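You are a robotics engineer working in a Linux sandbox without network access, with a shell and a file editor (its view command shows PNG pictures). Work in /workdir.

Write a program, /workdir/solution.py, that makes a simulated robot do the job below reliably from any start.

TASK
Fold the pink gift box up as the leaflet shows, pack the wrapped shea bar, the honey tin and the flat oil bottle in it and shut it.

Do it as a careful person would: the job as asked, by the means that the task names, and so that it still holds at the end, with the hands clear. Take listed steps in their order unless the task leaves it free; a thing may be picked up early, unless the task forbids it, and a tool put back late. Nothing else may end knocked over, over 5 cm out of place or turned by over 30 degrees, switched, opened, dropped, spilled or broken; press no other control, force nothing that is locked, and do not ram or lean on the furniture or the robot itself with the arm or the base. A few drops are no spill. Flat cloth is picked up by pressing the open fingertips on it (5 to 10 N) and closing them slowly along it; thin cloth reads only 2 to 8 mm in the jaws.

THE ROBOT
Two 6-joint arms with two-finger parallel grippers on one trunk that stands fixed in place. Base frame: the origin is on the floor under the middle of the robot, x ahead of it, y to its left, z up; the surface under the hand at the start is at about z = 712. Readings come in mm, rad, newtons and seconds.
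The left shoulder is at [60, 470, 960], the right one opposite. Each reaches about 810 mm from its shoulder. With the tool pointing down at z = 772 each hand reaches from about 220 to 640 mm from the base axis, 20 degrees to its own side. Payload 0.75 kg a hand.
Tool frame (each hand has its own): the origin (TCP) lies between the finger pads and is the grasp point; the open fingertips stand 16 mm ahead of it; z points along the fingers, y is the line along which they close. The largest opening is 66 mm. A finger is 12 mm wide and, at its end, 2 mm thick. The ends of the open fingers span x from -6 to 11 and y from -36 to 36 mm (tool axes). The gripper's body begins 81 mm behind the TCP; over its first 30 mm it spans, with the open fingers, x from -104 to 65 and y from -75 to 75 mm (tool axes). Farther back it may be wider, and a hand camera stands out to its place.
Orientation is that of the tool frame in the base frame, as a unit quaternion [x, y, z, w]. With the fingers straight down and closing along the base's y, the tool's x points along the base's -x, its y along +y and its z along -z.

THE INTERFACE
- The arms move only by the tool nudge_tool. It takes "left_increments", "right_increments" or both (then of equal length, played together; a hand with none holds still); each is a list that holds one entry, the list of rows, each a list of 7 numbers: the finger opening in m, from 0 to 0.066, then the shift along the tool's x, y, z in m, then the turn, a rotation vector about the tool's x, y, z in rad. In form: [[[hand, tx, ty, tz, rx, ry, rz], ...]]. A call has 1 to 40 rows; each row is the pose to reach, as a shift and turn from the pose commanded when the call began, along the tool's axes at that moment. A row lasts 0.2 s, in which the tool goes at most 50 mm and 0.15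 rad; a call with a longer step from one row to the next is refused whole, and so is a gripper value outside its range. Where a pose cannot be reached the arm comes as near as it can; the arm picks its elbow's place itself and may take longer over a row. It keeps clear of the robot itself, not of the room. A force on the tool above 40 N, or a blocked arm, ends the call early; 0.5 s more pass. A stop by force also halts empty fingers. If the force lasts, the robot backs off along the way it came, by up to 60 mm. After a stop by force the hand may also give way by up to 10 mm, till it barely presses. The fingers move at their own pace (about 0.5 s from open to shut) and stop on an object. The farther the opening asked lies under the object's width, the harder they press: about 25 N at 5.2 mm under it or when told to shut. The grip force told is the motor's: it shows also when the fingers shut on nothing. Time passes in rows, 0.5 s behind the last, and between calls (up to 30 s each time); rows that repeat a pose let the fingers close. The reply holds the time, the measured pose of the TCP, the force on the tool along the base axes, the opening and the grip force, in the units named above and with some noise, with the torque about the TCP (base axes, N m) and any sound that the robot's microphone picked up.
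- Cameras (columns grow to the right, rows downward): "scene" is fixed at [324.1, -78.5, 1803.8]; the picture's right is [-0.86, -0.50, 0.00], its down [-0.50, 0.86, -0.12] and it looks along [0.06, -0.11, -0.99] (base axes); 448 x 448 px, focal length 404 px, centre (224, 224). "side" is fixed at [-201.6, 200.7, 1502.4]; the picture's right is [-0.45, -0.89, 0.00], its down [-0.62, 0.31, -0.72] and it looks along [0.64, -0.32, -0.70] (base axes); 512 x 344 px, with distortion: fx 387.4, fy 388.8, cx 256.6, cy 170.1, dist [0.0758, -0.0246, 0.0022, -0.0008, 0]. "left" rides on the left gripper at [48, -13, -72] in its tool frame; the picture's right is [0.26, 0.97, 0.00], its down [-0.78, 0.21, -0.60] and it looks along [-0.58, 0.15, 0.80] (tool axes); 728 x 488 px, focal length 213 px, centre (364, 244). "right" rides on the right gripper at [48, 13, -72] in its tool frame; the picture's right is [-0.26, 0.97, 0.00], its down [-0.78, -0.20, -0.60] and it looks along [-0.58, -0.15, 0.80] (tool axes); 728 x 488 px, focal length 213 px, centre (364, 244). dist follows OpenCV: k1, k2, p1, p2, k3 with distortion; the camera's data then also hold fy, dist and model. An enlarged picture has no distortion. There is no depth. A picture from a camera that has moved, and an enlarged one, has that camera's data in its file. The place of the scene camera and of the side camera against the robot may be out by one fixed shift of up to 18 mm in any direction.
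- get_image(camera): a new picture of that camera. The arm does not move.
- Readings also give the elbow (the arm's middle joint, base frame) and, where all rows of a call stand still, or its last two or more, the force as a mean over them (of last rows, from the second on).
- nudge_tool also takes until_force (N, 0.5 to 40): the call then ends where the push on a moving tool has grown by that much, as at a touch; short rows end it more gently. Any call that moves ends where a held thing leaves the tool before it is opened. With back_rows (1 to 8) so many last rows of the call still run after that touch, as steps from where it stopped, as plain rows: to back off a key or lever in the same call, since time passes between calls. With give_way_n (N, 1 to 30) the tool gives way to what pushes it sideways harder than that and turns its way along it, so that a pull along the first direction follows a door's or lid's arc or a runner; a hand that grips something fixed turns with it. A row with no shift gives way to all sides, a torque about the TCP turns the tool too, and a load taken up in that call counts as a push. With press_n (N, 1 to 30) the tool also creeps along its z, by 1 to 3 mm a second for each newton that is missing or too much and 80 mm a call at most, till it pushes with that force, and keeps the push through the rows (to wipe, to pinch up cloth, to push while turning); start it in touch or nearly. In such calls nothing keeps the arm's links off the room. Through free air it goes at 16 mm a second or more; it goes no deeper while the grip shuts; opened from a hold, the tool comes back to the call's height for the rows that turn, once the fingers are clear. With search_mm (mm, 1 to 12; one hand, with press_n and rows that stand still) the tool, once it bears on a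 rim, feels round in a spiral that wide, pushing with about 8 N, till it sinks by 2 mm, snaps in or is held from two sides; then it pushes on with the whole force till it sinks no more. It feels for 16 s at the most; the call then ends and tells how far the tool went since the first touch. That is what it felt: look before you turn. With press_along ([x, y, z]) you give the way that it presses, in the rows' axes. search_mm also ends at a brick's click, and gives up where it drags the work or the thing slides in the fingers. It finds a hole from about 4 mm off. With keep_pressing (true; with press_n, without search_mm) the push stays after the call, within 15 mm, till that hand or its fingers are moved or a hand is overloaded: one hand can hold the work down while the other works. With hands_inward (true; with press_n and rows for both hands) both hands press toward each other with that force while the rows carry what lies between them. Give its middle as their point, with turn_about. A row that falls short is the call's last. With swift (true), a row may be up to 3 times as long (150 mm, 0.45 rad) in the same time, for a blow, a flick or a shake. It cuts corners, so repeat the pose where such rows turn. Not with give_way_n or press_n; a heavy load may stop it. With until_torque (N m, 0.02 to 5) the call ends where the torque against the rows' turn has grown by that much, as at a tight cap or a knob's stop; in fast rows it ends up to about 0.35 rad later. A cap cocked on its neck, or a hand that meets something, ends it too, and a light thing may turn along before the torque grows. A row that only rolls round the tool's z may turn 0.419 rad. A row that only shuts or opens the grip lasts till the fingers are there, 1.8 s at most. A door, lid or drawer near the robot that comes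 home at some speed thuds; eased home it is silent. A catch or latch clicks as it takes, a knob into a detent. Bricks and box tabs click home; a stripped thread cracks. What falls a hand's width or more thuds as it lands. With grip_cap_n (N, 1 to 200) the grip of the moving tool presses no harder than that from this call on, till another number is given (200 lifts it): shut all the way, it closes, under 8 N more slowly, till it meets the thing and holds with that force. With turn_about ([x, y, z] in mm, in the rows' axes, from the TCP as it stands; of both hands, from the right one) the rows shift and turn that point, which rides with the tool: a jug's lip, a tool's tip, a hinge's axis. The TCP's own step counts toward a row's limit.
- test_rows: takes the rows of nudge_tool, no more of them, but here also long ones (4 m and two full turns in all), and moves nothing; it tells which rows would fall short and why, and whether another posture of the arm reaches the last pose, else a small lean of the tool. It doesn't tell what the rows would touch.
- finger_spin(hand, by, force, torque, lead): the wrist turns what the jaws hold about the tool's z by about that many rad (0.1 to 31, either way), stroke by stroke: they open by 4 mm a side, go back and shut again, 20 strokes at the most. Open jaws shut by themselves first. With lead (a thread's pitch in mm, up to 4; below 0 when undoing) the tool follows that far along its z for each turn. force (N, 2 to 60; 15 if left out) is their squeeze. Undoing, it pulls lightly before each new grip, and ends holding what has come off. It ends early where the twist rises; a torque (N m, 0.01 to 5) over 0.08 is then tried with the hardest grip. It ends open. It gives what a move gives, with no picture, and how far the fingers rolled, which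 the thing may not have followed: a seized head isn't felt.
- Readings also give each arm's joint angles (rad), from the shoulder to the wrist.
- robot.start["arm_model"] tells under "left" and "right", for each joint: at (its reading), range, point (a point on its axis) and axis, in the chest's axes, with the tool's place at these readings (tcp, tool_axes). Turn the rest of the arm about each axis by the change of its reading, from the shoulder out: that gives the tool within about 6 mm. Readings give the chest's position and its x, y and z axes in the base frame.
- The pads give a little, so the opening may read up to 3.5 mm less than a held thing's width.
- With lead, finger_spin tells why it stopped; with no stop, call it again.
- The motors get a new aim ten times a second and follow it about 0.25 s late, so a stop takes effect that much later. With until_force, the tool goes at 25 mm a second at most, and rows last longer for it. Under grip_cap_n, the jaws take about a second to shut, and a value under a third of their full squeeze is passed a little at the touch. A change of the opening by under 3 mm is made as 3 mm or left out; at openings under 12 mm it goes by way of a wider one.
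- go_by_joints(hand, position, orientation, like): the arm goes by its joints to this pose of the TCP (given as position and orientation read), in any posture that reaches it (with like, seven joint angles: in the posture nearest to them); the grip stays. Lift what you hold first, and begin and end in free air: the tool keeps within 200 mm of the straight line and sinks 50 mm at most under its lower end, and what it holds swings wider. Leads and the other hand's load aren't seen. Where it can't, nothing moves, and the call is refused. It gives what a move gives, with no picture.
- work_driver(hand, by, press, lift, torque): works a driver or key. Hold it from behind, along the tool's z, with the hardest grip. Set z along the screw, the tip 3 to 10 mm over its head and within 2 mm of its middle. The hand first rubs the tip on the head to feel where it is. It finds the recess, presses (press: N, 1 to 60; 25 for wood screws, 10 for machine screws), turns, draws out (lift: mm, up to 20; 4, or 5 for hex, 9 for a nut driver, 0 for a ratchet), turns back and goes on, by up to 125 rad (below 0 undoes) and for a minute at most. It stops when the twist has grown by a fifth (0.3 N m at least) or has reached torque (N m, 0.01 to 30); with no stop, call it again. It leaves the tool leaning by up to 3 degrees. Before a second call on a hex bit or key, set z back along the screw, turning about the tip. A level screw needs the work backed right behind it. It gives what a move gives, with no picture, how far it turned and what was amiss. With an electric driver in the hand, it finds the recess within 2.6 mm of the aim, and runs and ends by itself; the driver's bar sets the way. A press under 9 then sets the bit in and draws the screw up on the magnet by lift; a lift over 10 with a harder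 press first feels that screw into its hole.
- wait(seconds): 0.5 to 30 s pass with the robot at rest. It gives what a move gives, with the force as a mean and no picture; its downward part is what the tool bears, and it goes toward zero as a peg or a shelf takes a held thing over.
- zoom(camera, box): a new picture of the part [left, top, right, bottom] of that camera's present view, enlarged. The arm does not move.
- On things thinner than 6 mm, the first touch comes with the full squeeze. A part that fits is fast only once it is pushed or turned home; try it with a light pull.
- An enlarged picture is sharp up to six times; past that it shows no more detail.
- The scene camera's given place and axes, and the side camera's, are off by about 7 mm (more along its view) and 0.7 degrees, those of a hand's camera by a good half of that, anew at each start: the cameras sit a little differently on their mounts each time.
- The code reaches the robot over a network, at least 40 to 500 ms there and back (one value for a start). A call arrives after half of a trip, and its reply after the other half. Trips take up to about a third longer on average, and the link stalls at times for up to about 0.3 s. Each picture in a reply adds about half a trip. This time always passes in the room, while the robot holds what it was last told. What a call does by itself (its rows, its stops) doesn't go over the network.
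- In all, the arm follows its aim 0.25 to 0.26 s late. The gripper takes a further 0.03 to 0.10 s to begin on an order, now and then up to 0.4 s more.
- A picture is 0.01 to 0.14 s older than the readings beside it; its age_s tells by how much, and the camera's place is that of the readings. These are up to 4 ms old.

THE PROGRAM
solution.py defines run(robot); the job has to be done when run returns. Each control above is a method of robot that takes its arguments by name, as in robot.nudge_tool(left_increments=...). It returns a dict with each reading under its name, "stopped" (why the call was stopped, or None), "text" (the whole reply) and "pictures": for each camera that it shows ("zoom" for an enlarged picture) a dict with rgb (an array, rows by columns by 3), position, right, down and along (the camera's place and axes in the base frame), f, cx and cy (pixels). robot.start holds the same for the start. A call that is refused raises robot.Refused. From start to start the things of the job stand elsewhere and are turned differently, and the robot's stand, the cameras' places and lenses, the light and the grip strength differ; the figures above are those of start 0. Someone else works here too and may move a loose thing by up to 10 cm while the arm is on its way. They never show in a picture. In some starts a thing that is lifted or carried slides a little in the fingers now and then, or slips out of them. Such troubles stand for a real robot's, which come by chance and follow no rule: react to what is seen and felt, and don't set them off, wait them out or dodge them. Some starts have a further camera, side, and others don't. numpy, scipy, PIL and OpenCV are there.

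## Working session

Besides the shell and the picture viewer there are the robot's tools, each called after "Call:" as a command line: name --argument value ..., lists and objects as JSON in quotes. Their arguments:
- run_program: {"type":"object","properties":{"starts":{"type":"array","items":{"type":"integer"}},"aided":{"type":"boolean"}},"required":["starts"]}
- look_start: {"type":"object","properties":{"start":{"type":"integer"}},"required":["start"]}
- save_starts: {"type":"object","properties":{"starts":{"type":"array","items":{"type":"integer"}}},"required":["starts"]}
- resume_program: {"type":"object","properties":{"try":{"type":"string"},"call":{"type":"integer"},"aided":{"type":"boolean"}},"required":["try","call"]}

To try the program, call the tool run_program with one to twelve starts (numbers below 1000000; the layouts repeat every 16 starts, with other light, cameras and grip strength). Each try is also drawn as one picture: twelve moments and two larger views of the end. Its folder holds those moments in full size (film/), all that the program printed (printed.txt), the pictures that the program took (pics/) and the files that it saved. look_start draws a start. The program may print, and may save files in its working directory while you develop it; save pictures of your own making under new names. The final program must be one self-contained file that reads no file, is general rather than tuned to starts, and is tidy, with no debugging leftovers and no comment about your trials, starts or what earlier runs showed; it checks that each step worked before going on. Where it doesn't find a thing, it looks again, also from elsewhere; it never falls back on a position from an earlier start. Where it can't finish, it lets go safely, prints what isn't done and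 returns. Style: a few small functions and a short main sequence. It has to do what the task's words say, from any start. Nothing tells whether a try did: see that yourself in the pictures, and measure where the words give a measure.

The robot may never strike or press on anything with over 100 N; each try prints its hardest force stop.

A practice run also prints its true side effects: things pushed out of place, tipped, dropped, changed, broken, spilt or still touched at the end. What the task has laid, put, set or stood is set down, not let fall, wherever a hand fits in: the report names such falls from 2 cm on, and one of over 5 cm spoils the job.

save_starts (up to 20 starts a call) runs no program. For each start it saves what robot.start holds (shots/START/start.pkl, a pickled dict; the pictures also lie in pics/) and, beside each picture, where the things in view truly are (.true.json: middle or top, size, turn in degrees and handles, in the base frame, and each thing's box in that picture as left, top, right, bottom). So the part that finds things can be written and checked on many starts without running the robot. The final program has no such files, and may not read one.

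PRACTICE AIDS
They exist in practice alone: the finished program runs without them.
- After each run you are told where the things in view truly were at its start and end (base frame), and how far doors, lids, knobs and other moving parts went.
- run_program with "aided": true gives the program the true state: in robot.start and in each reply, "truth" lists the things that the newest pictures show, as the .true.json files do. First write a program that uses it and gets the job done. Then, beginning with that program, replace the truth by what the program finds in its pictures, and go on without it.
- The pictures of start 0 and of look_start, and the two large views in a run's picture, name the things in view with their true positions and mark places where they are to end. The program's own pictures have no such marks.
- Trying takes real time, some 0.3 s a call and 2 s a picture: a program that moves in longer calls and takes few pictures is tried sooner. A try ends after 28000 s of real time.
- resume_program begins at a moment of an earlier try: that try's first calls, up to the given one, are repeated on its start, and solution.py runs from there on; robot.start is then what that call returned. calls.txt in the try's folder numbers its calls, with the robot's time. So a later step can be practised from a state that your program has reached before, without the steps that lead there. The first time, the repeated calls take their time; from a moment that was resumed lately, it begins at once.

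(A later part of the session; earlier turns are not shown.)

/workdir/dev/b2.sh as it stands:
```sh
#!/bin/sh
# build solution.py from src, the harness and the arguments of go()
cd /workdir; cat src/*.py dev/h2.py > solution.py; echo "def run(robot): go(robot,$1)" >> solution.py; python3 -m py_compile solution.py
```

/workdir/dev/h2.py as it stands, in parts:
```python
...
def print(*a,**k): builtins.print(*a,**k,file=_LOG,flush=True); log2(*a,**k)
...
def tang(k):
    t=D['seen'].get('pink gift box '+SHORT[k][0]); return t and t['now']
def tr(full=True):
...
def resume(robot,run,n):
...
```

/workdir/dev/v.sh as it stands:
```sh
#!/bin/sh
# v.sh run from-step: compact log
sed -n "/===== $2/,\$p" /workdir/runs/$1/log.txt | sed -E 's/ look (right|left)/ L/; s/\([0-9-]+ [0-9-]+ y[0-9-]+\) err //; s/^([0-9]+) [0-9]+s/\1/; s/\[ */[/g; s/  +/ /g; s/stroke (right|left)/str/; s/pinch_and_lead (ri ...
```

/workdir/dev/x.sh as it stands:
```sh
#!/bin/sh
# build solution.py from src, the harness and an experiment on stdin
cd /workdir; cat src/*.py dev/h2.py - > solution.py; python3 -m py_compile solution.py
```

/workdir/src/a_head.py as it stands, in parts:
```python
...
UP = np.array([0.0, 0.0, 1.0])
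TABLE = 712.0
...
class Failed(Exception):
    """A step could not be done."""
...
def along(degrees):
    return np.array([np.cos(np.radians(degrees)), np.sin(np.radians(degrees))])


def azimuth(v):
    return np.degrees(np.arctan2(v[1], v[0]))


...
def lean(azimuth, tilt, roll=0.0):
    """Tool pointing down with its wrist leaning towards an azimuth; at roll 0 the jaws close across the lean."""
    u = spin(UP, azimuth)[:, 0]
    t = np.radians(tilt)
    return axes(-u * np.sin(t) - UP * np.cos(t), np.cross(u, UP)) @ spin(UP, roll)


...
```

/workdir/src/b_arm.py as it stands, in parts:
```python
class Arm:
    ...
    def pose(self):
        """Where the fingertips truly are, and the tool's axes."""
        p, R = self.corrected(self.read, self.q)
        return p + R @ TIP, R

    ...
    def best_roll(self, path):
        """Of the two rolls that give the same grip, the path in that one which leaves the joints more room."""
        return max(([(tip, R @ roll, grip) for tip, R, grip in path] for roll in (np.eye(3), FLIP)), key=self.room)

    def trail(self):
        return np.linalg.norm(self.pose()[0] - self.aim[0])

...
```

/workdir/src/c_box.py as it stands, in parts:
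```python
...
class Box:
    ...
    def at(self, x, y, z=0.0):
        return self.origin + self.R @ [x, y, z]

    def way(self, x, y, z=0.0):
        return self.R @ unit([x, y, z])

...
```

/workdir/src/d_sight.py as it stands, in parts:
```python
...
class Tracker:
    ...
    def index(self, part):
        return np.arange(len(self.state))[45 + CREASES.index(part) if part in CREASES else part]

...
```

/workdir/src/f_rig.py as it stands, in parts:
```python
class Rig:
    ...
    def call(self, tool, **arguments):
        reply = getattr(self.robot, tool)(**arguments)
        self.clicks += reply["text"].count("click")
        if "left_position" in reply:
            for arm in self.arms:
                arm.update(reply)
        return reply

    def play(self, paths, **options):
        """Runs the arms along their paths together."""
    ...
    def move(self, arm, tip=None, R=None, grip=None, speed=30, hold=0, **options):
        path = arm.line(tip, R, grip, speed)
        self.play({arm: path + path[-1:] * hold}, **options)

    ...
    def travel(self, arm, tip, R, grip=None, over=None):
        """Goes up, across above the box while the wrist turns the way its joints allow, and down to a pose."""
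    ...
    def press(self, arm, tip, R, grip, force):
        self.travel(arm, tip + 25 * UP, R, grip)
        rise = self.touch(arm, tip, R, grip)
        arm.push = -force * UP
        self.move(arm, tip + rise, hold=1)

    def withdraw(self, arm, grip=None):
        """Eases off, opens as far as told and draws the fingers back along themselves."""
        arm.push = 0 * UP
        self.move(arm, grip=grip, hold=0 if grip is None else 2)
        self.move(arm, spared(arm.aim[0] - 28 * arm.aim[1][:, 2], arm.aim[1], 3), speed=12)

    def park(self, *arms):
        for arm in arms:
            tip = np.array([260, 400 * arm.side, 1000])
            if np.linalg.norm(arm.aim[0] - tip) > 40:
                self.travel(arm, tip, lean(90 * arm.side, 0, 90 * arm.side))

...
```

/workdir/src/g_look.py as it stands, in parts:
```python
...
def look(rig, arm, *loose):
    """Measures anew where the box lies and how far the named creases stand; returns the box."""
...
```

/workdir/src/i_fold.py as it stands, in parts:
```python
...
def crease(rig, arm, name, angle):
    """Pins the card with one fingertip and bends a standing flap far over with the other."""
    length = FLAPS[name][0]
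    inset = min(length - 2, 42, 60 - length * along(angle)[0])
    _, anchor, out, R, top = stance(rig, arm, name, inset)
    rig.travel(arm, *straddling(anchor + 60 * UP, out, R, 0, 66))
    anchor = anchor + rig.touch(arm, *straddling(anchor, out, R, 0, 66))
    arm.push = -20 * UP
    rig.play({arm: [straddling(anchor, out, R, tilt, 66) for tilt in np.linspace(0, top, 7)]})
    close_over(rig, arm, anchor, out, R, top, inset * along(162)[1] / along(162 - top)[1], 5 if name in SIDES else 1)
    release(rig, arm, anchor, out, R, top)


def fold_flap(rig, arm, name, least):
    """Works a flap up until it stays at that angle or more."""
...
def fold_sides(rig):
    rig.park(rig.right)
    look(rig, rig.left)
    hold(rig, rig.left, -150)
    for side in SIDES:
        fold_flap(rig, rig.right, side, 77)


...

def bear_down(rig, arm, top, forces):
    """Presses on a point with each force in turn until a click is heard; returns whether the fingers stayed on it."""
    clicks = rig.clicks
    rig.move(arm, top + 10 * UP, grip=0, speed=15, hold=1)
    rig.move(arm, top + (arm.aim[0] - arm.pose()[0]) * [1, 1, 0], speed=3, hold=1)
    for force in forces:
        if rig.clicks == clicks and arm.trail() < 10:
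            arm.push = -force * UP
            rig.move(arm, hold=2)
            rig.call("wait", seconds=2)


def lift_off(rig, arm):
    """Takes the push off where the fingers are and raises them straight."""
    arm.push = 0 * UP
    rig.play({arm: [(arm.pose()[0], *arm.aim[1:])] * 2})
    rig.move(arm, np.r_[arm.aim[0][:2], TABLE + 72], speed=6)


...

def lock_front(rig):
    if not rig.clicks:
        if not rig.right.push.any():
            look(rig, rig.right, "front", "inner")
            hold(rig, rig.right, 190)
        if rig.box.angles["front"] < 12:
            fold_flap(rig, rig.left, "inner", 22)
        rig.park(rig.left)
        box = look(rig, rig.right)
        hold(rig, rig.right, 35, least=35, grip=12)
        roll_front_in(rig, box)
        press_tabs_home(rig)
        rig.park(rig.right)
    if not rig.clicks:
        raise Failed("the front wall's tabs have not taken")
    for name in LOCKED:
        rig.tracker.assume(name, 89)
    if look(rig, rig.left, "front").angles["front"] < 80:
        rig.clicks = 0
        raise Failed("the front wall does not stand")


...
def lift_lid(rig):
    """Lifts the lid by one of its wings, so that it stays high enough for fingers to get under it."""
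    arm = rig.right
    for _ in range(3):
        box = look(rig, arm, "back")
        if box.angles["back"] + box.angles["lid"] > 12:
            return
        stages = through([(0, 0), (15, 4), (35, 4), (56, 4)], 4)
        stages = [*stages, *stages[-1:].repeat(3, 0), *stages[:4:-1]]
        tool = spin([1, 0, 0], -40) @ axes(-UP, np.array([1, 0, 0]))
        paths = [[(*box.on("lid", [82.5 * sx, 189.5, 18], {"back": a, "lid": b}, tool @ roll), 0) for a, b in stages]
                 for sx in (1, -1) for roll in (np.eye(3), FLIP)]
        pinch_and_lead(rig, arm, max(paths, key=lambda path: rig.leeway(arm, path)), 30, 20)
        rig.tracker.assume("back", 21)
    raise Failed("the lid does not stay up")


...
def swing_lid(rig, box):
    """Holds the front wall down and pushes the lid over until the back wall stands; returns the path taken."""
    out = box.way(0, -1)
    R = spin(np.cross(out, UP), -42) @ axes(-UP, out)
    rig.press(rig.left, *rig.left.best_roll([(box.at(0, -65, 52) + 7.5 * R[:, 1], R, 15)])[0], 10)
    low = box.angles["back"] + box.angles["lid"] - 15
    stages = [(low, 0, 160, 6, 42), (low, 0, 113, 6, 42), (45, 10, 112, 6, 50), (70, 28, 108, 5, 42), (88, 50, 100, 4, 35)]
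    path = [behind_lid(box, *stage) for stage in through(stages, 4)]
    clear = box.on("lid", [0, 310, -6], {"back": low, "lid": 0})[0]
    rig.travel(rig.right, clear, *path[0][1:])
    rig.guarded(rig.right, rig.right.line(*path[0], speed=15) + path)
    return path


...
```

```bash
cd /workdir; awk '($1>=476 && $1<=491) || ($1>=724 && $1<=737)' runs/068_start11/log2.txt | cut -c1-170 | sed -E 's/  +/ /g; s/\/press_tabs_home|\/lock_front|\/roll_front_in//' | grep -v "park\|let_go\|look\|view_of\|fit" | head -45; grep -n "swing_lid" -B0 runs/063_start15/log2.txt | head -12 | cut -c1-200 | sed -E 's/  +/ /g'
```

```text
476 L 1151s press_tabs_home [-63.3 -67.6 69.8] e [-3.3 -0.1 1.8] F [ 5 -5 -2] w 26.2 0N 
477 L 1154s press_tabs_home [-62.6 -68.5 70.7] e [-2.6 -1. 2.7] F [ 4 -4 -1] w 0.0 3N (392 -8 713 y179 t0)
478 L 1155s bear_down [-61.1 -69.4 56.4] e [-1.1 -1.9 -4.6] F [-2 2 1] w 0.0 4N 
479 L 1156s bear_down [-60.9 -69.7 51.9] e [-2. -4.1 0.9] F [-5 7 5] w 0.0 4N FW=91
480 L 1158s bear_down [-61. -69.2 51.5] e [-2.1 -3.6 0.5] F [ 0 0 17] w 0.0 4N (392 -9 713 y179 t0)
482 L 1162s bear_down [-61.1 -69.2 51.2] e [-2.1 -3.6 0.2] F [-3 3 21] w 0.0 4N FW=90
484 L 1166s bear_down [-61.1 -69. 51.1] e [-2.1 -3.4 0.1] F [ 3 0 26] w 0.0 4N FW=91
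486 L 1169s lift_off [-63.8 -66.6 55.2] e [-2.7 2.4 4. ] F [-1 1 -2] w 0.0 4N FW=90
487 L 1171s lift_off [-62.3 -68.2 73.6] e [-1.2 0.8 1.6] F [ 0 0 -3] w 0.0 4N 
488 R 1172s lift_off [ 61.9 -70.7 58.9] e [-0.5 -2. 4.4] F [ 1 4 -2] w 0.0 0N (392 -9 714 y179 t0) WT=78
489 R 1173s lift_off [ 62.6 -69.1 73.7] e [ 0.2 -0.5 1.7] F [ 1 0 -3] w 0.0 0N 
490 R 1174s press_tabs_home [61.2 8.8 85.3] e [-0.8 -1.2 0.3] F [ 2 4 -1] w 0.0 0N 
724 L 1714s withdraw/raise_back [-5.1 3.3 10.1] e [-2.8 2.6 4.7] F [ 0 2 -1] w 66.0 0N (391 -7 713 y177 t0)
725 L 1716s withdraw/raise_back [-2.8 -5.3 33.1] e [-0.7 1.2 0.7] F [ 4 -4 -2] w 66.0 0N 
726 L 1722s travel/press [ 0.8 -72.1 69.4] e [ 0.8 -1.5 -2.6] F [-1 1 2] w 15.4 0N 
727 L 1724s touch/press [ -2.3 -71.5 52.5] e [-2.3 -0.9 -1.5] F [-2 2 2] w 15.4 0N 
728 L 1725s touch/press [ -2.4 -71.2 47.7] e [-2.4 -0.7 0.8] F [-3 2 8] w 15.8 2N 
729 L 1726s press/swing_lid [ -2.3 -71.5 47.1] e [-2.3 -1. -0.7] F [ 1 -1 14] w 16.7 4N 
731 R 1740s travel/swing_lid [ 1.9 311.7 4.3] e [1.9 1.6 1.9] F [-4 -2 8] w 66.0 0N (391 -7 714 y177 t0)
732 R 1742s guarded/swing_lid [ -7.7 304.8 4.6] e [0. 0. 0.] F [2 0 0] w 66.0 0N (391 -7 713 y177 t0)
725 swing_lid RAISED Stopped('stopped in row 3 (right hand): the force on the tool passed its limit at 40 N (the readings are from after the (391 -7 713 y177 t0) LS=89 
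22:663 L 1806s press/swing_lid [ -1.6 -72.3 45.6] e [-1.6 -1.8 -1. ] F [-1 1 14] w 16.8 4N 
23:665 R 1820s travel/swing_lid [ 0.8 311.7 11.5] e [0.8 1.8 0.8] F [-1 0 1] w 65.9 0N 
24:666 R 1822s guarded/swing_lid [ 2.2 280. 9.5] e [2.2 0.5 0.8] F [-2 -1 2] w 65.9 0N 
25:667 R 1824s guarded/swing_lid [ 2.1 256.1 7.3] e [2.1 0.1 0.1] F [-2 -1 2] w 65.9 0N 
26:668 R 1825s guarded/swing_lid [ -0.1 228. 39.2] e [-0.1 0.1 -0.1] F [ 1 1 -2] w 65.9 0N (366 -28 714 y176 t0)
27:669 R 1827s guarded/swing_lid [ 1.9 176.7 124.1] e [1.9 2.1 0.4] F [ 0 -1 -2] w 65.9 0N (366 -28 715 y176 t1) LFE=91 LID=7
28:670 R 1829s guarded/swing_lid [ -0.1 104.2 152.6] e [-0.1 1. -0.4] F [-2 -3 0] w 65.9 0N RFE=91 LID=10
29:671 R 1830s guarded/swing_lid [ -0.4 38.8 143. ] e [-0.4 2.9 0.5] F [-2 -3 1] w 65.9 0N BW=90 LID=21
30:672 R 1832s guarded/swing_lid [ -2.1 4.9 120.8] e [-2.1 3.3 1.5] F [-2 -4 2] w 65.9 0N LID=44
31:659 1831s swing_lid (366 -28 715 y176 t1) LS=89 RS=89 LFE=91 RFE=91 LBE=81 RBE=85 FW=90 WT=79 IW=100 BW=90 LID=44 FLAP=90 LW=89 RW=92
--
165:801 L 2187s press/swing_lid [ 0.3 -69.8 45.1] e [ 0.3 0.8 -1. ] F [ 1 2 15] w 16.4 5N LFE=91 RFE=91 tin(369 -1 725 y149 t0)
```

```bash
cd /workdir; dev/x.sh <<'E'
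def run(robot):
    g=resume(robot,'068_start11',431); L,R=g.arms
    box=look(g,R)
    g.travel(R, box.at(62, 10, 85), lean(azimuth(box.way(1, 0)), 25, 270), 0, over=TABLE + 80)
    g.move(R, box.at(62, -68, 72))
    top=box.at(62,-68,57)
    g.move(R, top+6*UP, speed=15, hold=1)
    g.move(R, top, speed=3, hold=1)
    for f in (8,12,16,19,22,25,28):
        R.push=-f*UP+0.4*f*box.way(0,1)
        g.move(R,hold=2); g.call('wait',seconds=2); print(f,R.force,(R.pose()[0]-box.origin)@box.R,L.width,L.squeeze,L.force,tr())
        if R.trail()>12 or L.width<11: break
    lift_off(g,R); print(L.width,tr())
E
```

```text
(no output)
```

Call:
resume_program --try "068_start11" --call 431 --aided true

```text
start 11: the program ran to its end; ended at 1111 s after 21 calls; force stops 0; side effects: kit box front is still touched; kit box inner is still touched; picture: runs/069_start11/film.png
truly, at the start (base frame, mm): pink gift box middle [337.0, -211.0, 713.0], turned -33.0 degrees; wrapped shea bar middle [250.0, 22.0, 722.0], turned 174.0 degrees; pink gift box inside top [338.0, -210.0, 715.0], turned -33.0 degrees; honey tin middle [364.0, 112.0, 722.0], turned 56.0 degrees; flat oil bottle middle [506.0, 66.0, 721.0], turned 43.0 degrees; pink gift box back wall middle [389.0, -131.0, 713.0], turned to -0.0 degrees (shut 90.0, open 0.0); pink gift box right back ear middle [482.0, -191.0, 713.0], turned to 0.0 degrees (shut 90.0, open 0.0); pink gift box right side middle [430.0, -271.0, 713.0], turned to 0.0 degrees (shut 90.0, open 0.0); pink gift box left back ear middle [296.0, -71.0, 713.0], turned to 0.0 degrees (shut 90.0, open 0.0); pink gift box left side middle [244.0, -151.0, 713.0], turned to 0.0 degrees (shut 90.0, open 0.0); pink gift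 box lid middle [438.0, -55.0, 713.0], turned to 0.0 degrees (shut 90.0, open 0.0); pink gift box front wall middle [285.0, -291.0, 713.0], turned to -0.0 degrees (shut 90.0, open 0.0); blue dish middle [346.0, 220.0, 719.0], turned 0.0 degrees; pink gift box right lid wing middle [524.0, -107.0, 713.0], turned to 0.0 degrees (shut 90.0, open 0.0); pink gift box left lid wing middle [356.0, 2.0, 713.0], turned to 0.0 degrees (shut 90.0, open 0.0); pink gift box wall top middle [270.0, -314.0, 713.0], turned to -0.0 degrees (shut 90.0, open 0.0)
truly, at the end (base frame, mm): pink gift box middle [393.0, -12.0, 714.0], turned -180.0 degrees; wrapped shea bar middle [507.0, 259.0, 722.0], turned -116.0 degrees; pink gift box inside top [393.0, -14.0, 715.0], turned -180.0 degrees; honey tin middle [506.0, 180.0, 722.0], turned -166.0 degrees; flat oil bottle middle [569.0, 119.0, 721.0], turned 55.0 degrees; pink gift box left front ear middle [450.0, 56.0, 739.0], turned to 89.7 degrees (shut 90.0, open 0.0); pink gift box right front ear middle [334.0, 56.0, 738.0], turned to 89.7 degrees (shut 90.0, open 0.0); pink gift box wall top middle [392.0, 56.0, 763.0], turned to 65.0 degrees (shut 90.0, open 0.0); pink gift box inner wall middle [392.0, 53.0, 741.0], turned to 113.5 degrees (shut 90.0, open 0.0); pink gift box front wall middle [392.0, 60.0, 738.0], turned to 90.1 degrees (shut 90.0, open 0.0); pink gift box left side middle [480.0, -12.0, 738.0], turned to 88.1 degrees (shut 90.0, open 0.0); pink gift box right side middle [305.0, -12.0, 738.0], turned to 88.1 degrees (shut 90.0, open 0.0); pink gift box left back ear middle [453.0, -83.0, 738.0], turned to 83.4 degrees (shut 90.0, open 0.0); pink gift box right back ear middle [332.0, -84.0, 738.0], turned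 to 82.8 degrees (shut 90.0, open 0.0); pink gift box back wall middle [393.0, -108.0, 713.0], turned to 0.0 degrees (shut 90.0, open 0.0); blue dish middle [346.0, 220.0, 719.0], turned 0.0 degrees
truly, parts that move: pink gift box back wall turns from 90 (shut) to 0 (open) degrees: -0 at the start, -0.1 to 0.9 on the way, 0 at the end; pink gift box right back ear turns from 90 (shut) to 0 (open) degrees: 0 at the start, 0 to 82.9 on the way, 82.8 at the end; pink gift box right side turns from 90 (shut) to 0 (open) degrees: 0 at the start, 0 to 88.3 on the way, 88.1 at the end; pink gift box left back ear turns from 90 (shut) to 0 (open) degrees: 0 at the start, 0 to 83.5 on the way, 83.4 at the end; pink gift box left side turns from 90 (shut) to 0 (open) degrees: 0 at the start, 0 to 88.3 on the way, 88.1 at the end; pink gift box lid turns from 90 (shut) to 0 (open) degrees: 0 at the start, -0.3 to 0.6 on the way, 0 at the end; pink gift box front wall turns from 90 (shut) to 0 (open) degrees: -0 at the start, -0 to 90.7 on the way, 90.1 at the end; pink gift box right lid wing turns from 90 (shut) to 0 (open) degrees: 0 at the start, 0 to 0.2 on the way, 0.2 at the end
```

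```bash
cd /workdir; cat runs/069_start11/log.txt | sed -E 's/  +/ /g; s/LBE=.*FW/FW/; s/BW=.*//' | cut -c1-200
```

```text
431 1072s look right (380 -8 y180) err [-7.1 1. ] 0.7 WT=60/22
8 [-1. 4.7 13.2] [ 62.9 -68.3 58.3] 16.7 5.9 [ 1.5 -2.8 -1. ] (390 -9 713 y180 t0) LS=86 RS=86 LFE=90 RFE=90 FW=90 WT=23 IW=126
12 [-1.9 4.1 16.5] [ 63.1 -66.5 58.1] 16.1 6.2 [ 0.9 -2.5 -2. ] (390 -10 713 y180 t0) LS=87 RS=87 LFE=90 RFE=90 FW=90 WT=25 IW=126
16 [ 0.1 9.1 22.3] [ 63.1 -66.1 58.1] 15.4 6.0 [ 1.8 -4.3 -0.7] (391 -10 713 y-180 t0) LS=87 RS=87 LFE=90 RFE=90 FW=90 WT=27 IW=125
19 [-1.1 6.8 26.2] [ 63.1 -65.5 57.9] 14.7 5.3 [-1.4 0.8 -2.3] (391 -10 714 y-180 t0) LS=87 RS=87 LFE=90 RFE=90 FW=90 WT=30 IW=125
22 [-1.8 8.4 24.7] [ 62.8 -63.9 57.4] 12.3 5.9 [ 1.6 -1.1 4.5] (391 -11 713 y-180 t0) LS=87 RS=87 LFE=90 RFE=90 FW=90 WT=39 IW=122
25 [-0.8 10.9 30.9] [ 62.7 -60.3 54.9] 9.5 5.7 [-0.9 0.2 -2.3] (391 -12 713 y-180 t0) LS=88 RS=88 LFE=90 RFE=90 FW=90 WT=69 IW=108
9.0 (393 -12 714 y-180 t0) LS=88 RS=88 LFE=90 RFE=90 FW=90 WT=65 IW=114
```

```bash
cd /workdir; dev/x.sh <<'E'
def run(robot):
    g=resume(robot,'068_start11',431); L,R=g.arms
    box=look(g,R)
    g.move(L,L.aim[0]+6*box.way(0,1)+4*UP,grip=32,hold=3); print(L.width,tr())
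    g.travel(R, box.at(62, 10, 85), lean(azimuth(box.way(1, 0)), 25, 270), 0, over=TABLE + 80)
    g.move(R, box.at(62, -68, 72))
    top=box.at(62,-68,57)
    g.move(R, top+6*UP, speed=15, hold=1)
    g.move(R, top, speed=3, hold=1)
    for f in (8,12,16,19,22,25,28):
        R.push=-f*UP+0.4*f*box.way(0,1)
        g.move(R,hold=2); g.call('wait',seconds=2); print(f,R.force,(R.pose()[0]-box.origin)@box.R,L.width,L.squeeze,L.force,tr())
        if R.trail()>12 or tang('top')>60: break
    lift_off(g,R); print(L.width,tr())
E
```

```text
(no output)
```

Call:
resume_program --try "068_start11" --call 431 --aided true

```text
start 11: the program ran to its end; ended at 1113 s after 24 calls; force stops 0; side effects: kit box front is still touched; kit box inner is still touched; picture: runs/070_start11/film.png
truly, at the start (base frame, mm): pink gift box middle [337.0, -211.0, 713.0], turned -33.0 degrees; wrapped shea bar middle [250.0, 22.0, 722.0], turned 174.0 degrees; pink gift box inside top [338.0, -210.0, 715.0], turned -33.0 degrees; honey tin middle [364.0, 112.0, 722.0], turned 56.0 degrees; flat oil bottle middle [506.0, 66.0, 721.0], turned 43.0 degrees; pink gift box back wall middle [389.0, -131.0, 713.0], turned to -0.0 degrees (shut 90.0, open 0.0); pink gift box right back ear middle [482.0, -191.0, 713.0], turned to 0.0 degrees (shut 90.0, open 0.0); pink gift box right side middle [430.0, -271.0, 713.0], turned to 0.0 degrees (shut 90.0, open 0.0); pink gift box left back ear middle [296.0, -71.0, 713.0], turned to 0.0 degrees (shut 90.0, open 0.0); pink gift box left side middle [244.0, -151.0, 713.0], turned to 0.0 degrees (shut 90.0, open 0.0); pink gift box lid middle [438.0, -55.0, 713.0], turned to 0.0 degrees (shut 90.0, open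 0.0); pink gift box front wall middle [285.0, -291.0, 713.0], turned to -0.0 degrees (shut 90.0, open 0.0); blue dish middle [346.0, 220.0, 719.0], turned 0.0 degrees; pink gift box right lid wing middle [524.0, -107.0, 713.0], turned to 0.0 degrees (shut 90.0, open 0.0); pink gift box left lid wing middle [356.0, 2.0, 713.0], turned to 0.0 degrees (shut 90.0, open 0.0); pink gift box wall top middle [270.0, -314.0, 713.0], turned to -0.0 degrees (shut 90.0, open 0.0)
truly, at the end (base frame, mm): pink gift box middle [390.0, -11.0, 713.0], turned -180.0 degrees; wrapped shea bar middle [507.0, 259.0, 722.0], turned -116.0 degrees; pink gift box inside top [390.0, -13.0, 715.0], turned -180.0 degrees; honey tin middle [506.0, 180.0, 722.0], turned -166.0 degrees; flat oil bottle middle [569.0, 119.0, 721.0], turned 55.0 degrees; pink gift box right front ear middle [330.0, 57.0, 740.0], turned to 89.7 degrees (shut 90.0, open 0.0); pink gift box inner wall middle [390.0, 40.0, 752.0], turned to 96.8 degrees (shut 90.0, open 0.0); pink gift box wall top middle [390.0, 60.0, 764.0], turned to 34.2 degrees (shut 90.0, open 0.0); pink gift box front wall middle [390.0, 61.0, 738.0], turned to 88.4 degrees (shut 90.0, open 0.0); pink gift box left side middle [479.0, -11.0, 738.0], turned to 84.1 degrees (shut 90.0, open 0.0); pink gift box right side middle [301.0, -11.0, 738.0], turned to 84.1 degrees (shut 90.0, open 0.0); pink gift box left back ear middle [453.0, -82.0, 740.0], turned to 83.4 degrees (shut 90.0, open 0.0); pink gift box right back ear middle [328.0, -83.0, 740.0], turned to 82.8 degrees (shut 90.0, open 0.0); pink gift box back wall middle [390.0, -107.0, 713.0], turned to 0.0 degrees (shut 90.0, open 0.0); blue dish middle [346.0, 220.0, 719.0],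 turned 0.0 degrees; pink gift box left lid wing middle [491.0, -200.0, 714.0], turned to 0.2 degrees (shut 90.0, open 0.0)
truly, parts that move: pink gift box back wall turns from 90 (shut) to 0 (open) degrees: -0 at the start, -0 to 0.1 on the way, 0 at the end; pink gift box right back ear turns from 90 (shut) to 0 (open) degrees: 0 at the start, 0 to 82.8 on the way, 82.8 at the end; pink gift box right side turns from 90 (shut) to 0 (open) degrees: 0 at the start, 0 to 86.3 on the way, 84.1 at the end; pink gift box left back ear turns from 90 (shut) to 0 (open) degrees: 0 at the start, 0 to 83.5 on the way, 83.4 at the end; pink gift box left side turns from 90 (shut) to 0 (open) degrees: 0 at the start, 0 to 86.3 on the way, 84.1 at the end; pink gift box lid turns from 90 (shut) to 0 (open) degrees: 0 at the start, 0 to 0 on the way, -0 at the end; pink gift box front wall turns from 90 (shut) to 0 (open) degrees: -0 at the start, -0 to 88.4 on the way, 88.4 at the end; pink gift box right lid wing turns from 90 (shut) to 0 (open) degrees: 0 at the start, 0 to 0.2 on the way, 0.2 at the end
```

```bash
cd /workdir; cat runs/070_start11/log.txt | sed -E 's/  +/ /g; s/LBE=.*FW/FW/; s/BW=.*//' | cut -c1-200
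```

```text
431 1072s look right (380 -8 y180) err [-8.3 1.1] 0.8 WT=60/22
32.1 (389 -9 713 y180 t0) LS=85 RS=85 LFE=89 RFE=90 FW=90 WT=18 IW=110
8 [ 0. 4.4 14.5] [ 62.6 -66.3 58.7] 31.9 0.9 [-1.4 1.9 1.8] (389 -9 713 y180 t0) LS=84 RS=84 LFE=91 RFE=90 FW=90 WT=19 IW=108
12 [-1.4 0.7 16.7] [ 62.6 -64.7 58.2] 31.9 0.5 [-1.1 1.9 2.1] (389 -9 713 y180 t0) LS=84 RS=84 LFE=92 RFE=90 FW=90 WT=23 IW=104
16 [-1.7 5.7 22.3] [ 62.6 -64.4 58. ] 31.9 0.3 [-0.6 1.1 0.7] (390 -9 713 y180 t0) LS=84 RS=84 LFE=92 RFE=90 FW=90 WT=25 IW=103
19 [-2.4 5. 24. ] [ 62.6 -63.8 57.9] 31.9 0.6 [-0.9 0.5 1.8] (390 -10 713 y180 t0) LS=84 RS=84 LFE=92 RFE=90 FW=90 WT=27 IW=101
22 [-0.9 10.3 28.9] [ 62.6 -63. 57.6] 31.9 0.2 [0. 0.3 1.6] (390 -10 713 y180 t0) LS=84 RS=84 LFE=92 RFE=90 FW=90 WT=30 IW=98
25 [-0.9 9.9 30.9] [ 62.8 -62.2 57.4] 32.1 0.3 [-0.1 0.3 1.2] (390 -10 713 y180 t0) LS=84 RS=84 LFE=93 RFE=90 FW=90 WT=37 IW=92
28 [-1.8 8.4 32.3] [ 62.9 -60.6 56.7] 32.1 0.7 [-1.2 1.6 0.8] (390 -10 713 y-180 t0) LS=85 RS=85 LFE=94 RFE=90 FW=90 WT=46 IW=83
32.1 (390 -11 713 y-180 t0) LS=84 RS=84 LFE=90 RFE=90 FW=90 WT=34 IW=97
```

```bash
cd /workdir; python3 - <<'E'
import sys; sys.path.insert(0,'dev'); from ed import *
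f='src/i_fold.py'
sub(f,'inset = min(length - 2, 42, 60 - length * along(angle)[0])','inset = min(length + 3, 60 - length * along(angle)[0])')
sub(f,'fold_flap(rig, rig.right, side, 77)','fold_flap(rig, rig.right, side, 86)')
s=open(f).read()
a=s.index('def bear_down'); b=s.index('def lock_front')
new='''def bear_down(rig, arm, top, inward):
    """Presses on the front wall's top, harder and harder while the fingers stay on it, and lifts them again."""
    rig.move(arm, top + 10 * UP, speed=15, hold=1)
    rig.move(arm, top + 3 * UP, speed=3, hold=1)
    for force in (10, 16, 20, 23, 26, 28, 30, 32):
        if arm.trail() < 10 and arm.force[2] < 33.5:
            arm.push = force * (inward * (not rig.clicks) - UP)
            rig.move(arm, hold=2)
            rig.call("wait", seconds=2)
    rig.call("wait", seconds=5)
    arm.push = 0 * UP
    rig.play({arm: [(arm.pose()[0], *arm.aim[1:])] * 2})
    rig.move(arm, np.r_[arm.aim[0][:2], TABLE + 72], speed=6)


def press_tabs_home(rig):
    """With the right hand, presses on the front wall's top until both tabs have clicked into their slots."""
    arm = rig.right
    box = look(rig, arm)
    rig.travel(arm, box.at(62, 10, 85), lean(azimuth(box.way(1, 0)), 25, 270), 0, over=TABLE + 80)
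    rig.move(arm, box.at(62, -66, 72))
    for y in (-66.5, -66.5, -64, -69):
        if not rig.clicks:
            bear_down(rig, arm, box.at(62, y, 52), box.way(0, 1) * (0.4 if rig.left.width > 12 else 0.1))
    rig.move(arm, box.at(62, 10, 85))


'''
open(f,'w').write(s[:a]+new+s[b:])
sub(f,'''        rig.park(rig.right)
    if not rig.clicks:''','''        rig.park(rig.right)
        rig.withdraw(rig.left, 30)
    if not rig.clicks:''')
sub(f,'low = box.angles["back"] + box.angles["lid"] - 15','low = max(box.angles["back"] + box.angles["lid"] - 15, 6.5)')
sub(f,'box.angles["lid"] > 12:','box.angles["lid"] > 15:')
sub(f,'(35, 4), (56, 4)], 4)','(35, 4), (60, 4)], 4)')
E
dev/b2.sh "frm=('064_start11',236),step=3,until=9,tries=2"
```

```text
(no output)
```

Call:
resume_program --try "064_start11" --call 236 --aided true

```text
start 11: the program ran to its end; ended at 2032 s after 614 calls; force stops 0; side effects: none; picture: runs/071_start11/film.png
truly, at the start (base frame, mm): pink gift box middle [337.0, -211.0, 713.0], turned -33.0 degrees; wrapped shea bar middle [250.0, 22.0, 722.0], turned 174.0 degrees; pink gift box inside top [338.0, -210.0, 715.0], turned -33.0 degrees; honey tin middle [364.0, 112.0, 722.0], turned 56.0 degrees; flat oil bottle middle [506.0, 66.0, 721.0], turned 43.0 degrees; pink gift box back wall middle [389.0, -131.0, 713.0], turned to -0.0 degrees (shut 90.0, open 0.0); pink gift box right back ear middle [482.0, -191.0, 713.0], turned to 0.0 degrees (shut 90.0, open 0.0); pink gift box right side middle [430.0, -271.0, 713.0], turned to 0.0 degrees (shut 90.0, open 0.0); pink gift box left back ear middle [296.0, -71.0, 713.0], turned to 0.0 degrees (shut 90.0, open 0.0); pink gift box left side middle [244.0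, -151.0, 713.0], turned to 0.0 degrees (shut 90.0, open 0.0); pink gift box lid middle [438.0, -55.0, 713.0], turned to 0.0 degrees (shut 90.0, open 0.0); pink gift box front wall middle [285.0, -291.0, 713.0], turned to -0.0 degrees (shut 90.0, open 0.0); blue dish middle [346.0, 220.0, 719.0], turned 0.0 degrees; pink gift box right lid wing middle [524.0, -107.0, 713.0], turned to 0.0 degrees (shut 90.0, open 0.0); pink gift box left lid wing middle [356.0, 2.0, 713.0], turned to 0.0 degrees (shut 90.0, open 0.0); pink gift box wall top middle [270.0, -314.0, 713.0], turned to -0.0 degrees (shut 90.0, open 0.0)
truly, at the end (base frame, mm): pink gift box middle [386.0, 107.0, 713.0], turned 179.0 degrees; wrapped shea bar middle [507.0, 259.0, 722.0], turned -116.0 degrees; pink gift box inside top [386.0, 105.0, 715.0], turned 179.0 degrees; honey tin middle [506.0, 180.0, 722.0], turned -166.0 degrees; flat oil bottle middle [569.0, 119.0, 721.0], turned 55.0 degrees; beeswax candle middle [246.0, 335.0, 732.0], turned 0.0 degrees; red candle cup middle [246.0, 415.0, 727.0], turned 0.0 degrees; white bowl middle [406.0, 350.0, 744.0], turned 0.0 degrees; copper spoon middle [246.0, 558.0, 720.0], turned 90.0 degrees; warmer base middle [396.0, 540.0, 722.0], turned -90.0 degrees; blue dish middle [346.0, 220.0, 719.0], turned 0.0 degrees; pink gift box wall top middle [388.0, 175.0, 762.0], turned to 88.0 degrees (shut 90.0, open 0.0); pink gift box right front ear middle [330.0, 176.0, 738.0], turned to 89.6 degrees (shut 90.0, open 0.0); pink gift box lid flap middle [381.0, -119.0, 812.0], turned to 87.2 degrees (shut 90.0, open 0.0); pink gift box front wall middle [388.0, 179.0, 738.0], turned to 89.4 degrees (shut 90.0, open 0.0); pink gift box inner wall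 middle [387.0, 171.0, 738.0], turned to 91.1 degrees (shut 90.0, open 0.0)
truly, parts that move: pink gift box back wall turns from 90 (shut) to 0 (open) degrees: -0 at the start, -1.3 to 91.5 on the way, 61.2 at the end; pink gift box right back ear turns from 90 (shut) to 0 (open) degrees: 0 at the start, -27.4 to 134.6 on the way, 87.3 at the end; pink gift box right side turns from 90 (shut) to 0 (open) degrees: 0 at the start, 0 to 146.2 on the way, 89.1 at the end; pink gift box left back ear turns from 90 (shut) to 0 (open) degrees: 0 at the start, -26.3 to 135.1 on the way, 87.3 at the end; pink gift box left side turns from 90 (shut) to 0 (open) degrees: 0 at the start, 0 to 145.8 on the way, 89.1 at the end; pink gift box lid turns from 90 (shut) to 0 (open) degrees: 0 at the start, -51.4 to 5.3 on the way, -10.2 at the end; pink gift box front wall turns from 90 (shut) to 0 (open) degrees: -0 at the start, -0.6 to 90.6 on the way, 89.4 at the end; pink gift box right lid wing turns from 90 (shut) to 0 (open) degrees: 0 at the start, 0 to 163.2 on the way, 89.9 at the end
```

```bash
cd /workdir; dev/v.sh 071_start11 3 200 | sed -E 's/LS=8. RS=8. LFE=9. RFE=9. //g; s/\[[0-9. -]*\] -?[0-9]\.[0-9]//g; s/  +/ /g'
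```

```text
===== 3 fold_sides call 236 579s real 0s (391 -104 714 y-180 t0) LS=81 RS=82 LFE=-1 RFE=-1 LBE=-1 RBE=-1
237 L ; 241 hold left -150 ; 245 L RS RS=83/82; 249 crease right RS 83 ; 261 L RS RS=87/86 RFE=-1/-11 RBE=-0/-11; 265 L LS RFE=-2/-11 RBE=-1/-11 LS=81/81; 269 crease right LS 81 ; 281 L LS RFE=-2/-11 RBE=-1/-11 LS=85/84; 285 crease right LS 85 ; 297 L LS RFE=-2/-11 RBE=-1/-11 LS=86/85; 301 crease right LS 86 ; 313 L LS RFE=-3/-10 RBE=-2/-10 LS=86/87 LFE=-2/-10 LBE=-2/-10; 
===== 4 fold_ears call 317 770s real 105s (388 -104 714 y179 t0) LS=87 RS=86 LFE=-10 RFE=-10 LBE=-10 RBE=-10
321 L RFE=-3/-10 RBE=-2/-10 LFE=-3/-10 LBE=-2/-10; 323 pinch 66 56 ; 329 L RFE=-3/-10 RBE=-2/-10 LFE=-3/-10 LBE=-2/-10; 333 L RFE=-3/-10 RBE=-2/-10 LFE=-3/-10 LBE=-2/-10; 335 hold left -150 ; 339 L RBE RFE=-3/-10 RBE=-8/-10 LBE=-2/-10; 343 pinch 40 18 ; 351 L RBE RFE=-3/-10 RBE=81/84 LBE=-3/-10; 355 L LBE RFE=-3/-10 LBE=-10/-10; 360 pinch 40 18 ; 367 L LBE RFE=-3/-10 LBE=82/84; 375 L RFE=-4/-10; 377 hold right 190 ; 382 L RFE RFE=-9/-10; 386 pinch 40 18 ; 394 L RFE RFE=87/85; 398 L LFE LFE=-10/-10; 404 pinch 40 18 ; 411 L LFE LFE=89/86; 
===== 5 lock_front call 415 1079s real 286s (370 -22 714 y180 t0) LS=86 RS=85 LFE=86 RFE=85 LBE=84 RBE=84 FW=1
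415 L IW IW=-2/0; 419 str IW 0 ; 428 L IW IW=4/6; 432 str IW 2 ; 441 L IW IW=10/9; 445 str IW 9 ; 454 L IW IW=14/13; 458 str IW 12 ; 467 L IW IW=13/16; 471 str IW 12 ; 480 L IW IW=21/18; 484 str IW 19 ; 493 L IW IW=22/21; 497 str IW 20 ; 506 L IW IW=27/24; 511 L ; 516 hold right 35 ; 521 roll_front_in (388 -13 713 y179 t0) LBE=83 RBE=84 FW=90 WT=51 IW=122; 540 L WT=60/51; 
 TEXT 553 ['heard: click, click']
540 press_tabs_home (390 -13 713 y180 t0) LBE=83 RBE=84 FW=90 WT=89 IW=91; 570 L FW FW=88/89; 
===== 6 crease_lid call 574 1382s real 471s (390 -13 713 y180 t0) LBE=83 RBE=84 FW=89 WT=88 IW=92
574 L ; 576 hold left 0 ; 580 L RW RW=-0/0; 584 str RW 0 ; 593 L RW RW=22/19; 597 str RW 22 ; 607 L RW RW=37/35; 611 str RW 37 ; 622 L RW RW=55/55; 626 crease right RW 55 ; 639 L RW RW=92/91; 643 L LW LW=-0/0; 647 str LW 0 ; 656 L LW LW=3/3; 660 str LW 3 ; 669 L LW LW=26/24; 673 str LW 26 ; 685 L LW LW=57/61; 689 crease right LW 57 ; 702 L LW LW=87/87; 706 L FLAP FLAP=-3/0; 710 str FLAP 0 ; 719 L FLAP FLAP=14/20; 724 str FLAP 14 ; 734 L FLAP FLAP=36/31; 739 str FLAP 36 ; 751 L FLAP FLAP=63/57; 756 crease right FLAP 63 ; 769 L FLAP FLAP=91/87; 
===== 7 raise_back call 774 1818s real 724s (388 -11 713 y178 t0) LBE=83 RBE=84 FW=89 WT=87 IW=92 FLAP=87 LW=87 RW=91
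774 L BW BW=-0/0; 780 pinch 30 20 ; 786 L BW BW=19/19; 
794 swing_lid RAISED Stopped('stopped in row 3 (left hand): the held thing left the tool; the commanded pose is now the measured one') (388 -3 750 y178 t31) LBE=84 RBE=84 FW=
Trouble raising the back wall stopped in row 3 (left hand): the held thing left the tool; the commanded pose is now the measured o
814 L BW=19/28; 816 hold left 0 ; 820 L BW BW=19/19; 
827 swing_lid RAISED Stopped('the right hand was held back') (408 76 749 y-180 t27) LBE=112 RBE=89 FW=90 WT=88 IW=91 BW=92 LID=-45 FLAP=115 LW=87 RW=90
Trouble raising the back wall the right hand was held back
GAVE UP; 
===== end call 850 2032s real 840s (386 107 713 y179 t0) LBE=87 RBE=87 FW=89 WT=88 IW=91 BW=61 LID=-10 FLAP=87 LW=87 RW=90
```

```bash
cd /workdir; awk '($1>=530 && $1<=566) || ($1>=795 && $1<=804)|| ($1>=828 && $1<=840)' runs/071_start11/log2.txt | cut -c1-190 | sed -E 's/  +/ /g; s/\/press_tabs_home|\/lock_front|\/roll_front_in|\/swing_lid//; s/ [0-9]+s / /' | grep -v "park\|let_go\|look\|view_of\|fit" | head -60
```

```text
530 L follow [-58.6 -56.1 62.8] e [1.4 5.1 1.5] F [-2 1 4] w 34.1 0N (373 -20 713 y179 t0) LFE=89 RFE=89 FW=87 WT=17 IW=68
531 L follow [-58.4 -63.8 53.9] e [ 1.6 1.1 -0.2] F [-3 3 4] w 44.2 0N FW=84 WT=16 IW=88
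532 L follow [-58.6 -65. 45. ] e [ 1.4 -0.7 -1.8] F [-4 5 4] w 44.0 0N FW=85 IW=102
533 L follow [-59.8 -62.3 40.5] e [0.2 2.3 0.8] F [ 1 -1 5] w 41.1 0N RS=85 FW=86 WT=15 IW=108
534 L follow [-59.8 -62.2 35.7] e [0.2 2.6 2.4] F [ 4 -4 5] w 36.1 2N LS=86 RS=86 FW=88 WT=14 IW=116
535 L follow [-58.1 -64.2 29. ] e [1.9 1. 1.4] F [ 0 -4 6] w 30.1 1N LFE=90 RFE=90 FW=90 WT=15 IW=129
536 L roll_front_in [-57.9 -67.8 26.4] e [2.1 0.5 8.4] F [-5 6 21] w 12.3 33N (373 -20 713 y180 t0) LS=87 RS=87 FW=91 WT=42 IW=126
537 L roll_front_in [-58. -68.7 25.4] e [-0.1 -0.9 -1. ] F [ 4 -3 -6] w 11.9 7N (373 -20 714 y180 t0) LS=88 RS=88 FW=90 WT=50 IW=122
538 R withdraw [ 0.3 32.5 9.7] e [ 0.3 -2.5 2.2] F [-1 0 -2] w 12.1 0N (372 -20 714 y180 t0)
539 R withdraw [-0.2 50. 30.1] e [-0.2 -1.1 -0.3] F [ 2 2 -2] w 12.1 0N 
540 L roll_front_in [-73.3 -75.5 24.9] e [1.1 3.6 0.5] F [-1 1 2] w 11.7 6N (388 -13 713 y179 t0) WT=51
544 R travel [62.8 10.5 84. ] e [ 0.8 0.5 -1. ] F [0 1 1] w 0.2 0N 
545 R press_tabs_home [ 61.9 -64.5 70.8] e [-0.1 1.5 -1.2] F [-3 -6 0] w 0.2 0N (389 -13 714 y179 t0) WT=52
546 R bear_down [ 61.3 -67.4 62.1] e [-0.7 -0.9 0.1] F [ 0 -2 1] w 0.2 0N (389 -12 713 y179 t0)
547 R bear_down [ 61.1 -68.1 58. ] e [-0.9 -1.6 3. ] F [-1 -3 2] w 0.2 0N (390 -12 714 y179 t0)
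548 R bear_down [ 61.2 -67.2 56.7] e [-0.8 -0.7 1.7] F [ 1 3 13] w 0.0 0N (390 -12 713 y179 t0) WT=60 IW=119
550 R bear_down [ 61.6 -66.3 55.7] e [-0.4 0.2 0.7] F [ 1 3 18] w 0.0 0N WT=67 IW=113
552 R bear_down [ 61.7 -65.8 54.9] e [-0.3 0.7 -0.1] F [ 2 9 20] w 0.0 0N (390 -13 713 y179 t0) LS=89 RS=89 WT=76 IW=105
554 R bear_down [ 61.7 -65.3 54.5] e [-0.3 1.2 -0.5] F [ 1 2 26] w 0.0 0N WT=80 IW=101
556 R bear_down [ 61.6 -65.5 54.2] e [-0.4 1. -0.8] F [ 1 1 27] w 0.0 0N WT=81 IW=100
558 R bear_down [ 61.7 -65.5 53.7] e [-0.3 1. -1.3] F [ 2 6 32] w 0.0 0N (390 -13 714 y179 t0) WT=84 IW=96
560 R bear_down [ 62. -65.2 53.3] e [-0. 1.3 -1.7] F [ 2 8 32] w 0.0 0N WT=88 IW=93
562 R bear_down [ 62. -65. 53.2] e [ 0. 1.5 -1.8] F [ 1 2 32] w 0.0 0N (390 -13 713 y180 t0) WT=89 IW=91
565 R bear_down [ 62. -65.1 55.4] e [-0.1 -0.4 2.2] F [ 0 0 -2] w 0.2 0N 
566 R bear_down [ 62.4 -64.4 72.7] e [0.2 0.4 0.7] F [ 0 0 -2] w 0.2 0N 
540 press_tabs_home (390 -13 713 y180 t0) LS=89 RS=89 LFE=90 RFE=90 LBE=83 RBE=84 FW=90 WT=89 IW=91
795 L travel/press [ 1.6 -72.3 70.7] e [ 1.6 -1.7 -1.3] F [-1 0 1] w 15.4 0N 
796 L touch/press [ 0.3 -71.3 54.1] e [ 0.3 -0.7 0.1] F [-3 2 2] w 15.4 0N 
797 L touch/press [ 0.3 -71.4 46.1] e [ 0.3 -0.8 -0.9] F [-2 1 4] w 15.8 2N 
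798 L press [ 0.5 -72.3 41.1] e [ 0.5 -1.7 -4.9] F [ 2 -3 11] w 16.3 7N (389 -8 717 y178 t3)
799 R travel [ 0.6 310. 20.8] e [ 0.6 0.9 -1.7] F [-2 0 2] w 66.0 0N (389 -7 717 y178 t3)
800 R guarded [ 0.8 278.9 16.9] e [ 0.8 0. -2.2] F [-1 -1 2] w 66.0 0N 
801 R guarded [ 0.4 256.6 14.6] e [ 0.4 1.1 -1.8] F [-2 1 1] w 66.0 0N 
802 R guarded [ -0.7 225.9 44.5] e [-0.7 -0.4 -0.6] F [ 2 1 -3] w 66.0 0N 
803 R guarded [ 0. 175.1 122.4] e [ 0. 0.4 -1.3] F [-1 0 -3] w 66.0 0N (389 -7 719 y178 t4) LID=5
804 R guarded [ 2.4 104.5 153.1] e [0. 0. 0.] F [0 1 0] w 66.0 0N (388 -3 750 y178 t31) BW=30 LID=2
828 L travel/press [ 1.1 -71.9 71.3] e [ 1.1 -1.3 -0.6] F [0 1 2] w 15.2 0N 
829 L touch/press [ 1.2 -71.9 53. ] e [ 1.2 -1.4 -1. ] F [-2 1 1] w 15.2 0N 
830 L touch/press [ -0.2 -71.6 46.3] e [-0.2 -1.1 -0.7] F [-1 0 5] w 15.6 1N (385 41 713 y179 t0)
831 L press [ 0.7 -76.4 41.4] e [ 0.7 -5.9 -4.8] F [-1 4 14] w 13.9 33N (385 44 724 y179 t8) FW=90 WT=88 BW=18
832 R travel [ 1.2 310.7 22.1] e [ 1.2 1.5 -0.5] F [-2 0 2] w 66.0 0N (387 43 731 y179 t15) WT=90 IW=90
833 R guarded [ 1.1 279.8 18.5] e [ 1.1 1. -0.6] F [-2 -1 2] w 66.0 0N (388 42 754 y-179 t35) FW=89 WT=89 BW=20
834 R guarded [ 1.3 255.5 16.2] e [ 1.3 0. -0.2] F [-2 -2 1] w 66.0 0N (388 42 753 y-179 t34)
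835 R guarded [ 0.2 226.3 46.2] e [ 0.2 -0.1 1. ] F [ 2 1 -2] w 66.0 0N (388 42 753 y-178 t34) LID=-1
836 R guarded [ 0.4 174.8 125.7] e [0.4 0.1 2.1] F [ 0 -1 -2] w 66.0 0N 
837 R guarded [ 1.1 103.1 152.9] e [ 1.1 -0.2 -0.2] F [-3 -3 1] w 66.0 0N (388 47 753 y-180 t33) BW=27 LID=1
838 R guarded [ -8.6 44. 143.2] e [-8.6 8.1 0.8] F [-3 -8 3] w 66.0 0N (393 58 750 y179 t28) LFE=91 LBE=89 RBE=89 FW=90 WT=88 IW=91 BW=86 LID=-45 FLAP=111
839 R guarded [-33.5 21.1 137.8] e [-33.5 19.5 18.5] F [ -6 -23 17] w 66.0 0N (408 76 749 y-180 t27) LBE=112 BW=92 FLAP=115
```

```bash
cd /workdir; python3 - <<'E'
import sys; sys.path.insert(0,'dev'); from ed import *
f='src/i_fold.py'
sub(f,'''    rig.press(rig.left, *rig.left.best_roll([(box.at(0, -65, 52) + 7.5 * R[:, 1], R, 15)])[0], 10)
''','''    tip, R, grip = rig.left.best_roll([(box.at(0, -68.3, 51) + 6 * R[:, 1], R, 12)])[0]
    rig.press(rig.left, tip, R, grip, 12)
    if rig.left.pose()[0][2] < tip[2] - 3.5:
        raise Failed("the fingers have missed the front wall")
''')
E
dev/b2.sh "frm=('071_start11',774),step=7,until=9,tries=2"
```

```text
(no output)
```

Call:
resume_program --try "071_start11" --call 774 --aided true

```text
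start 11: the program ran to its end; ended at 2272 s after 176 calls; force stops 0; side effects: none; picture: runs/072_start11/film.png
truly, at the start (base frame, mm): pink gift box middle [337.0, -211.0, 713.0], turned -33.0 degrees; wrapped shea bar middle [250.0, 22.0, 722.0], turned 174.0 degrees; pink gift box inside top [338.0, -210.0, 715.0], turned -33.0 degrees; honey tin middle [364.0, 112.0, 722.0], turned 56.0 degrees; flat oil bottle middle [506.0, 66.0, 721.0], turned 43.0 degrees; pink gift box back wall middle [389.0, -131.0, 713.0], turned to -0.0 degrees (shut 90.0, open 0.0); pink gift box right back ear middle [482.0, -191.0, 713.0], turned to 0.0 degrees (shut 90.0, open 0.0); pink gift box right side middle [430.0, -271.0, 713.0], turned to 0.0 degrees (shut 90.0, open 0.0); pink gift box left back ear middle [296.0, -71.0, 713.0], turned to 0.0 degrees (shut 90.0, open 0.0); pink gift box left side middle [244.0, -151.0, 713.0], turned to 0.0 degrees (shut 90.0, open 0.0); pink gift box lid middle [438.0, -55.0, 713.0], turned to 0.0 degrees (shut 90.0, open 0.0); pink gift box front wall middle [285.0, -291.0, 713.0], turned to -0.0 degrees (shut 90.0, open 0.0); blue dish middle [346.0, 220.0, 719.0], turned 0.0 degrees; pink gift box right lid wing middle [524.0, -107.0, 713.0], turned to 0.0 degrees (shut 90.0, open 0.0); pink gift box left lid wing middle [356.0, 2.0, 713.0], turned to 0.0 degrees (shut 90.0, open 0.0); pink gift box wall top middle [270.0, -314.0, 713.0], turned to -0.0 degrees (shut 90.0, open 0.0)
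truly, at the end (base frame, mm): pink gift box middle [389.0, 1.0, 713.0], turned 174.0 degrees; wrapped shea bar middle [345.0, -25.0, 725.0], turned -94.0 degrees; pink gift box inside top [389.0, -1.0, 715.0], turned 174.0 degrees; honey tin middle [388.0, 30.0, 725.0], turned 170.0 degrees; flat oil bottle middle [430.0, -30.0, 724.0], turned -7.0 degrees; beeswax candle middle [246.0, 335.0, 732.0], turned 0.0 degrees; red candle cup middle [246.0, 415.0, 727.0], turned 0.0 degrees; white bowl middle [406.0, 350.0, 744.0], turned 0.0 degrees; pink gift box lid flap middle [376.0, -122.0, 870.0], turned to 87.6 degrees (shut 90.0, open 0.0); copper spoon middle [246.0, 558.0, 720.0], turned 90.0 degrees; warmer base middle [396.0, 540.0, 722.0], turned -90.0 degrees; blue dish middle [346.0, 220.0, 719.0], turned 0.0 degrees; pink gift box right lid wing middle [296.0, -101.0, 807.0], turned to 90.1 degrees (shut 90.0, open 0.0); pink gift box lid middle [376.0, -127.0, 800.0], turned to 51.8 degrees (shut 90.0, open 0.0); pink gift box left lid wing middle [460.0, -119.0, 807.0], turned to 87.0 degrees (shut 90.0, open 0.0); leaflet middle [528.0, -619.0, 845.0], turned 180.0 degrees
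truly, parts that move: pink gift box back wall turns from 90 (shut) to 0 (open) degrees: -0 at the start, -1.3 to 90.5 on the way, 26.2 at the end; pink gift box right back ear turns from 90 (shut) to 0 (open) degrees: 0 at the start, -27.4 to 134.6 on the way, 84.3 at the end; pink gift box right side turns from 90 (shut) to 0 (open) degrees: 0 at the start, 0 to 146.2 on the way, 89.8 at the end; pink gift box left back ear turns from 90 (shut) to 0 (open) degrees: 0 at the start, -26.3 to 135.1 on the way, 83.7 at the end; pink gift box left side turns from 90 (shut) to 0 (open) degrees: 0 at the start, 0 to 145.8 on the way, 89.8 at the end; pink gift box lid turns from 90 (shut) to 0 (open) degrees: 0 at the start, -0.7 to 92.3 on the way, 51.8 at the end; pink gift box front wall turns from 90 (shut) to 0 (open) degrees: -0 at the start, -0.6 to 90.6 on the way, 89.4 at the end; pink gift box right lid wing turns from 90 (shut) to 0 (open) degrees: 0 at the start, 0 to 163.2 on the way, 90.1 at the end
```

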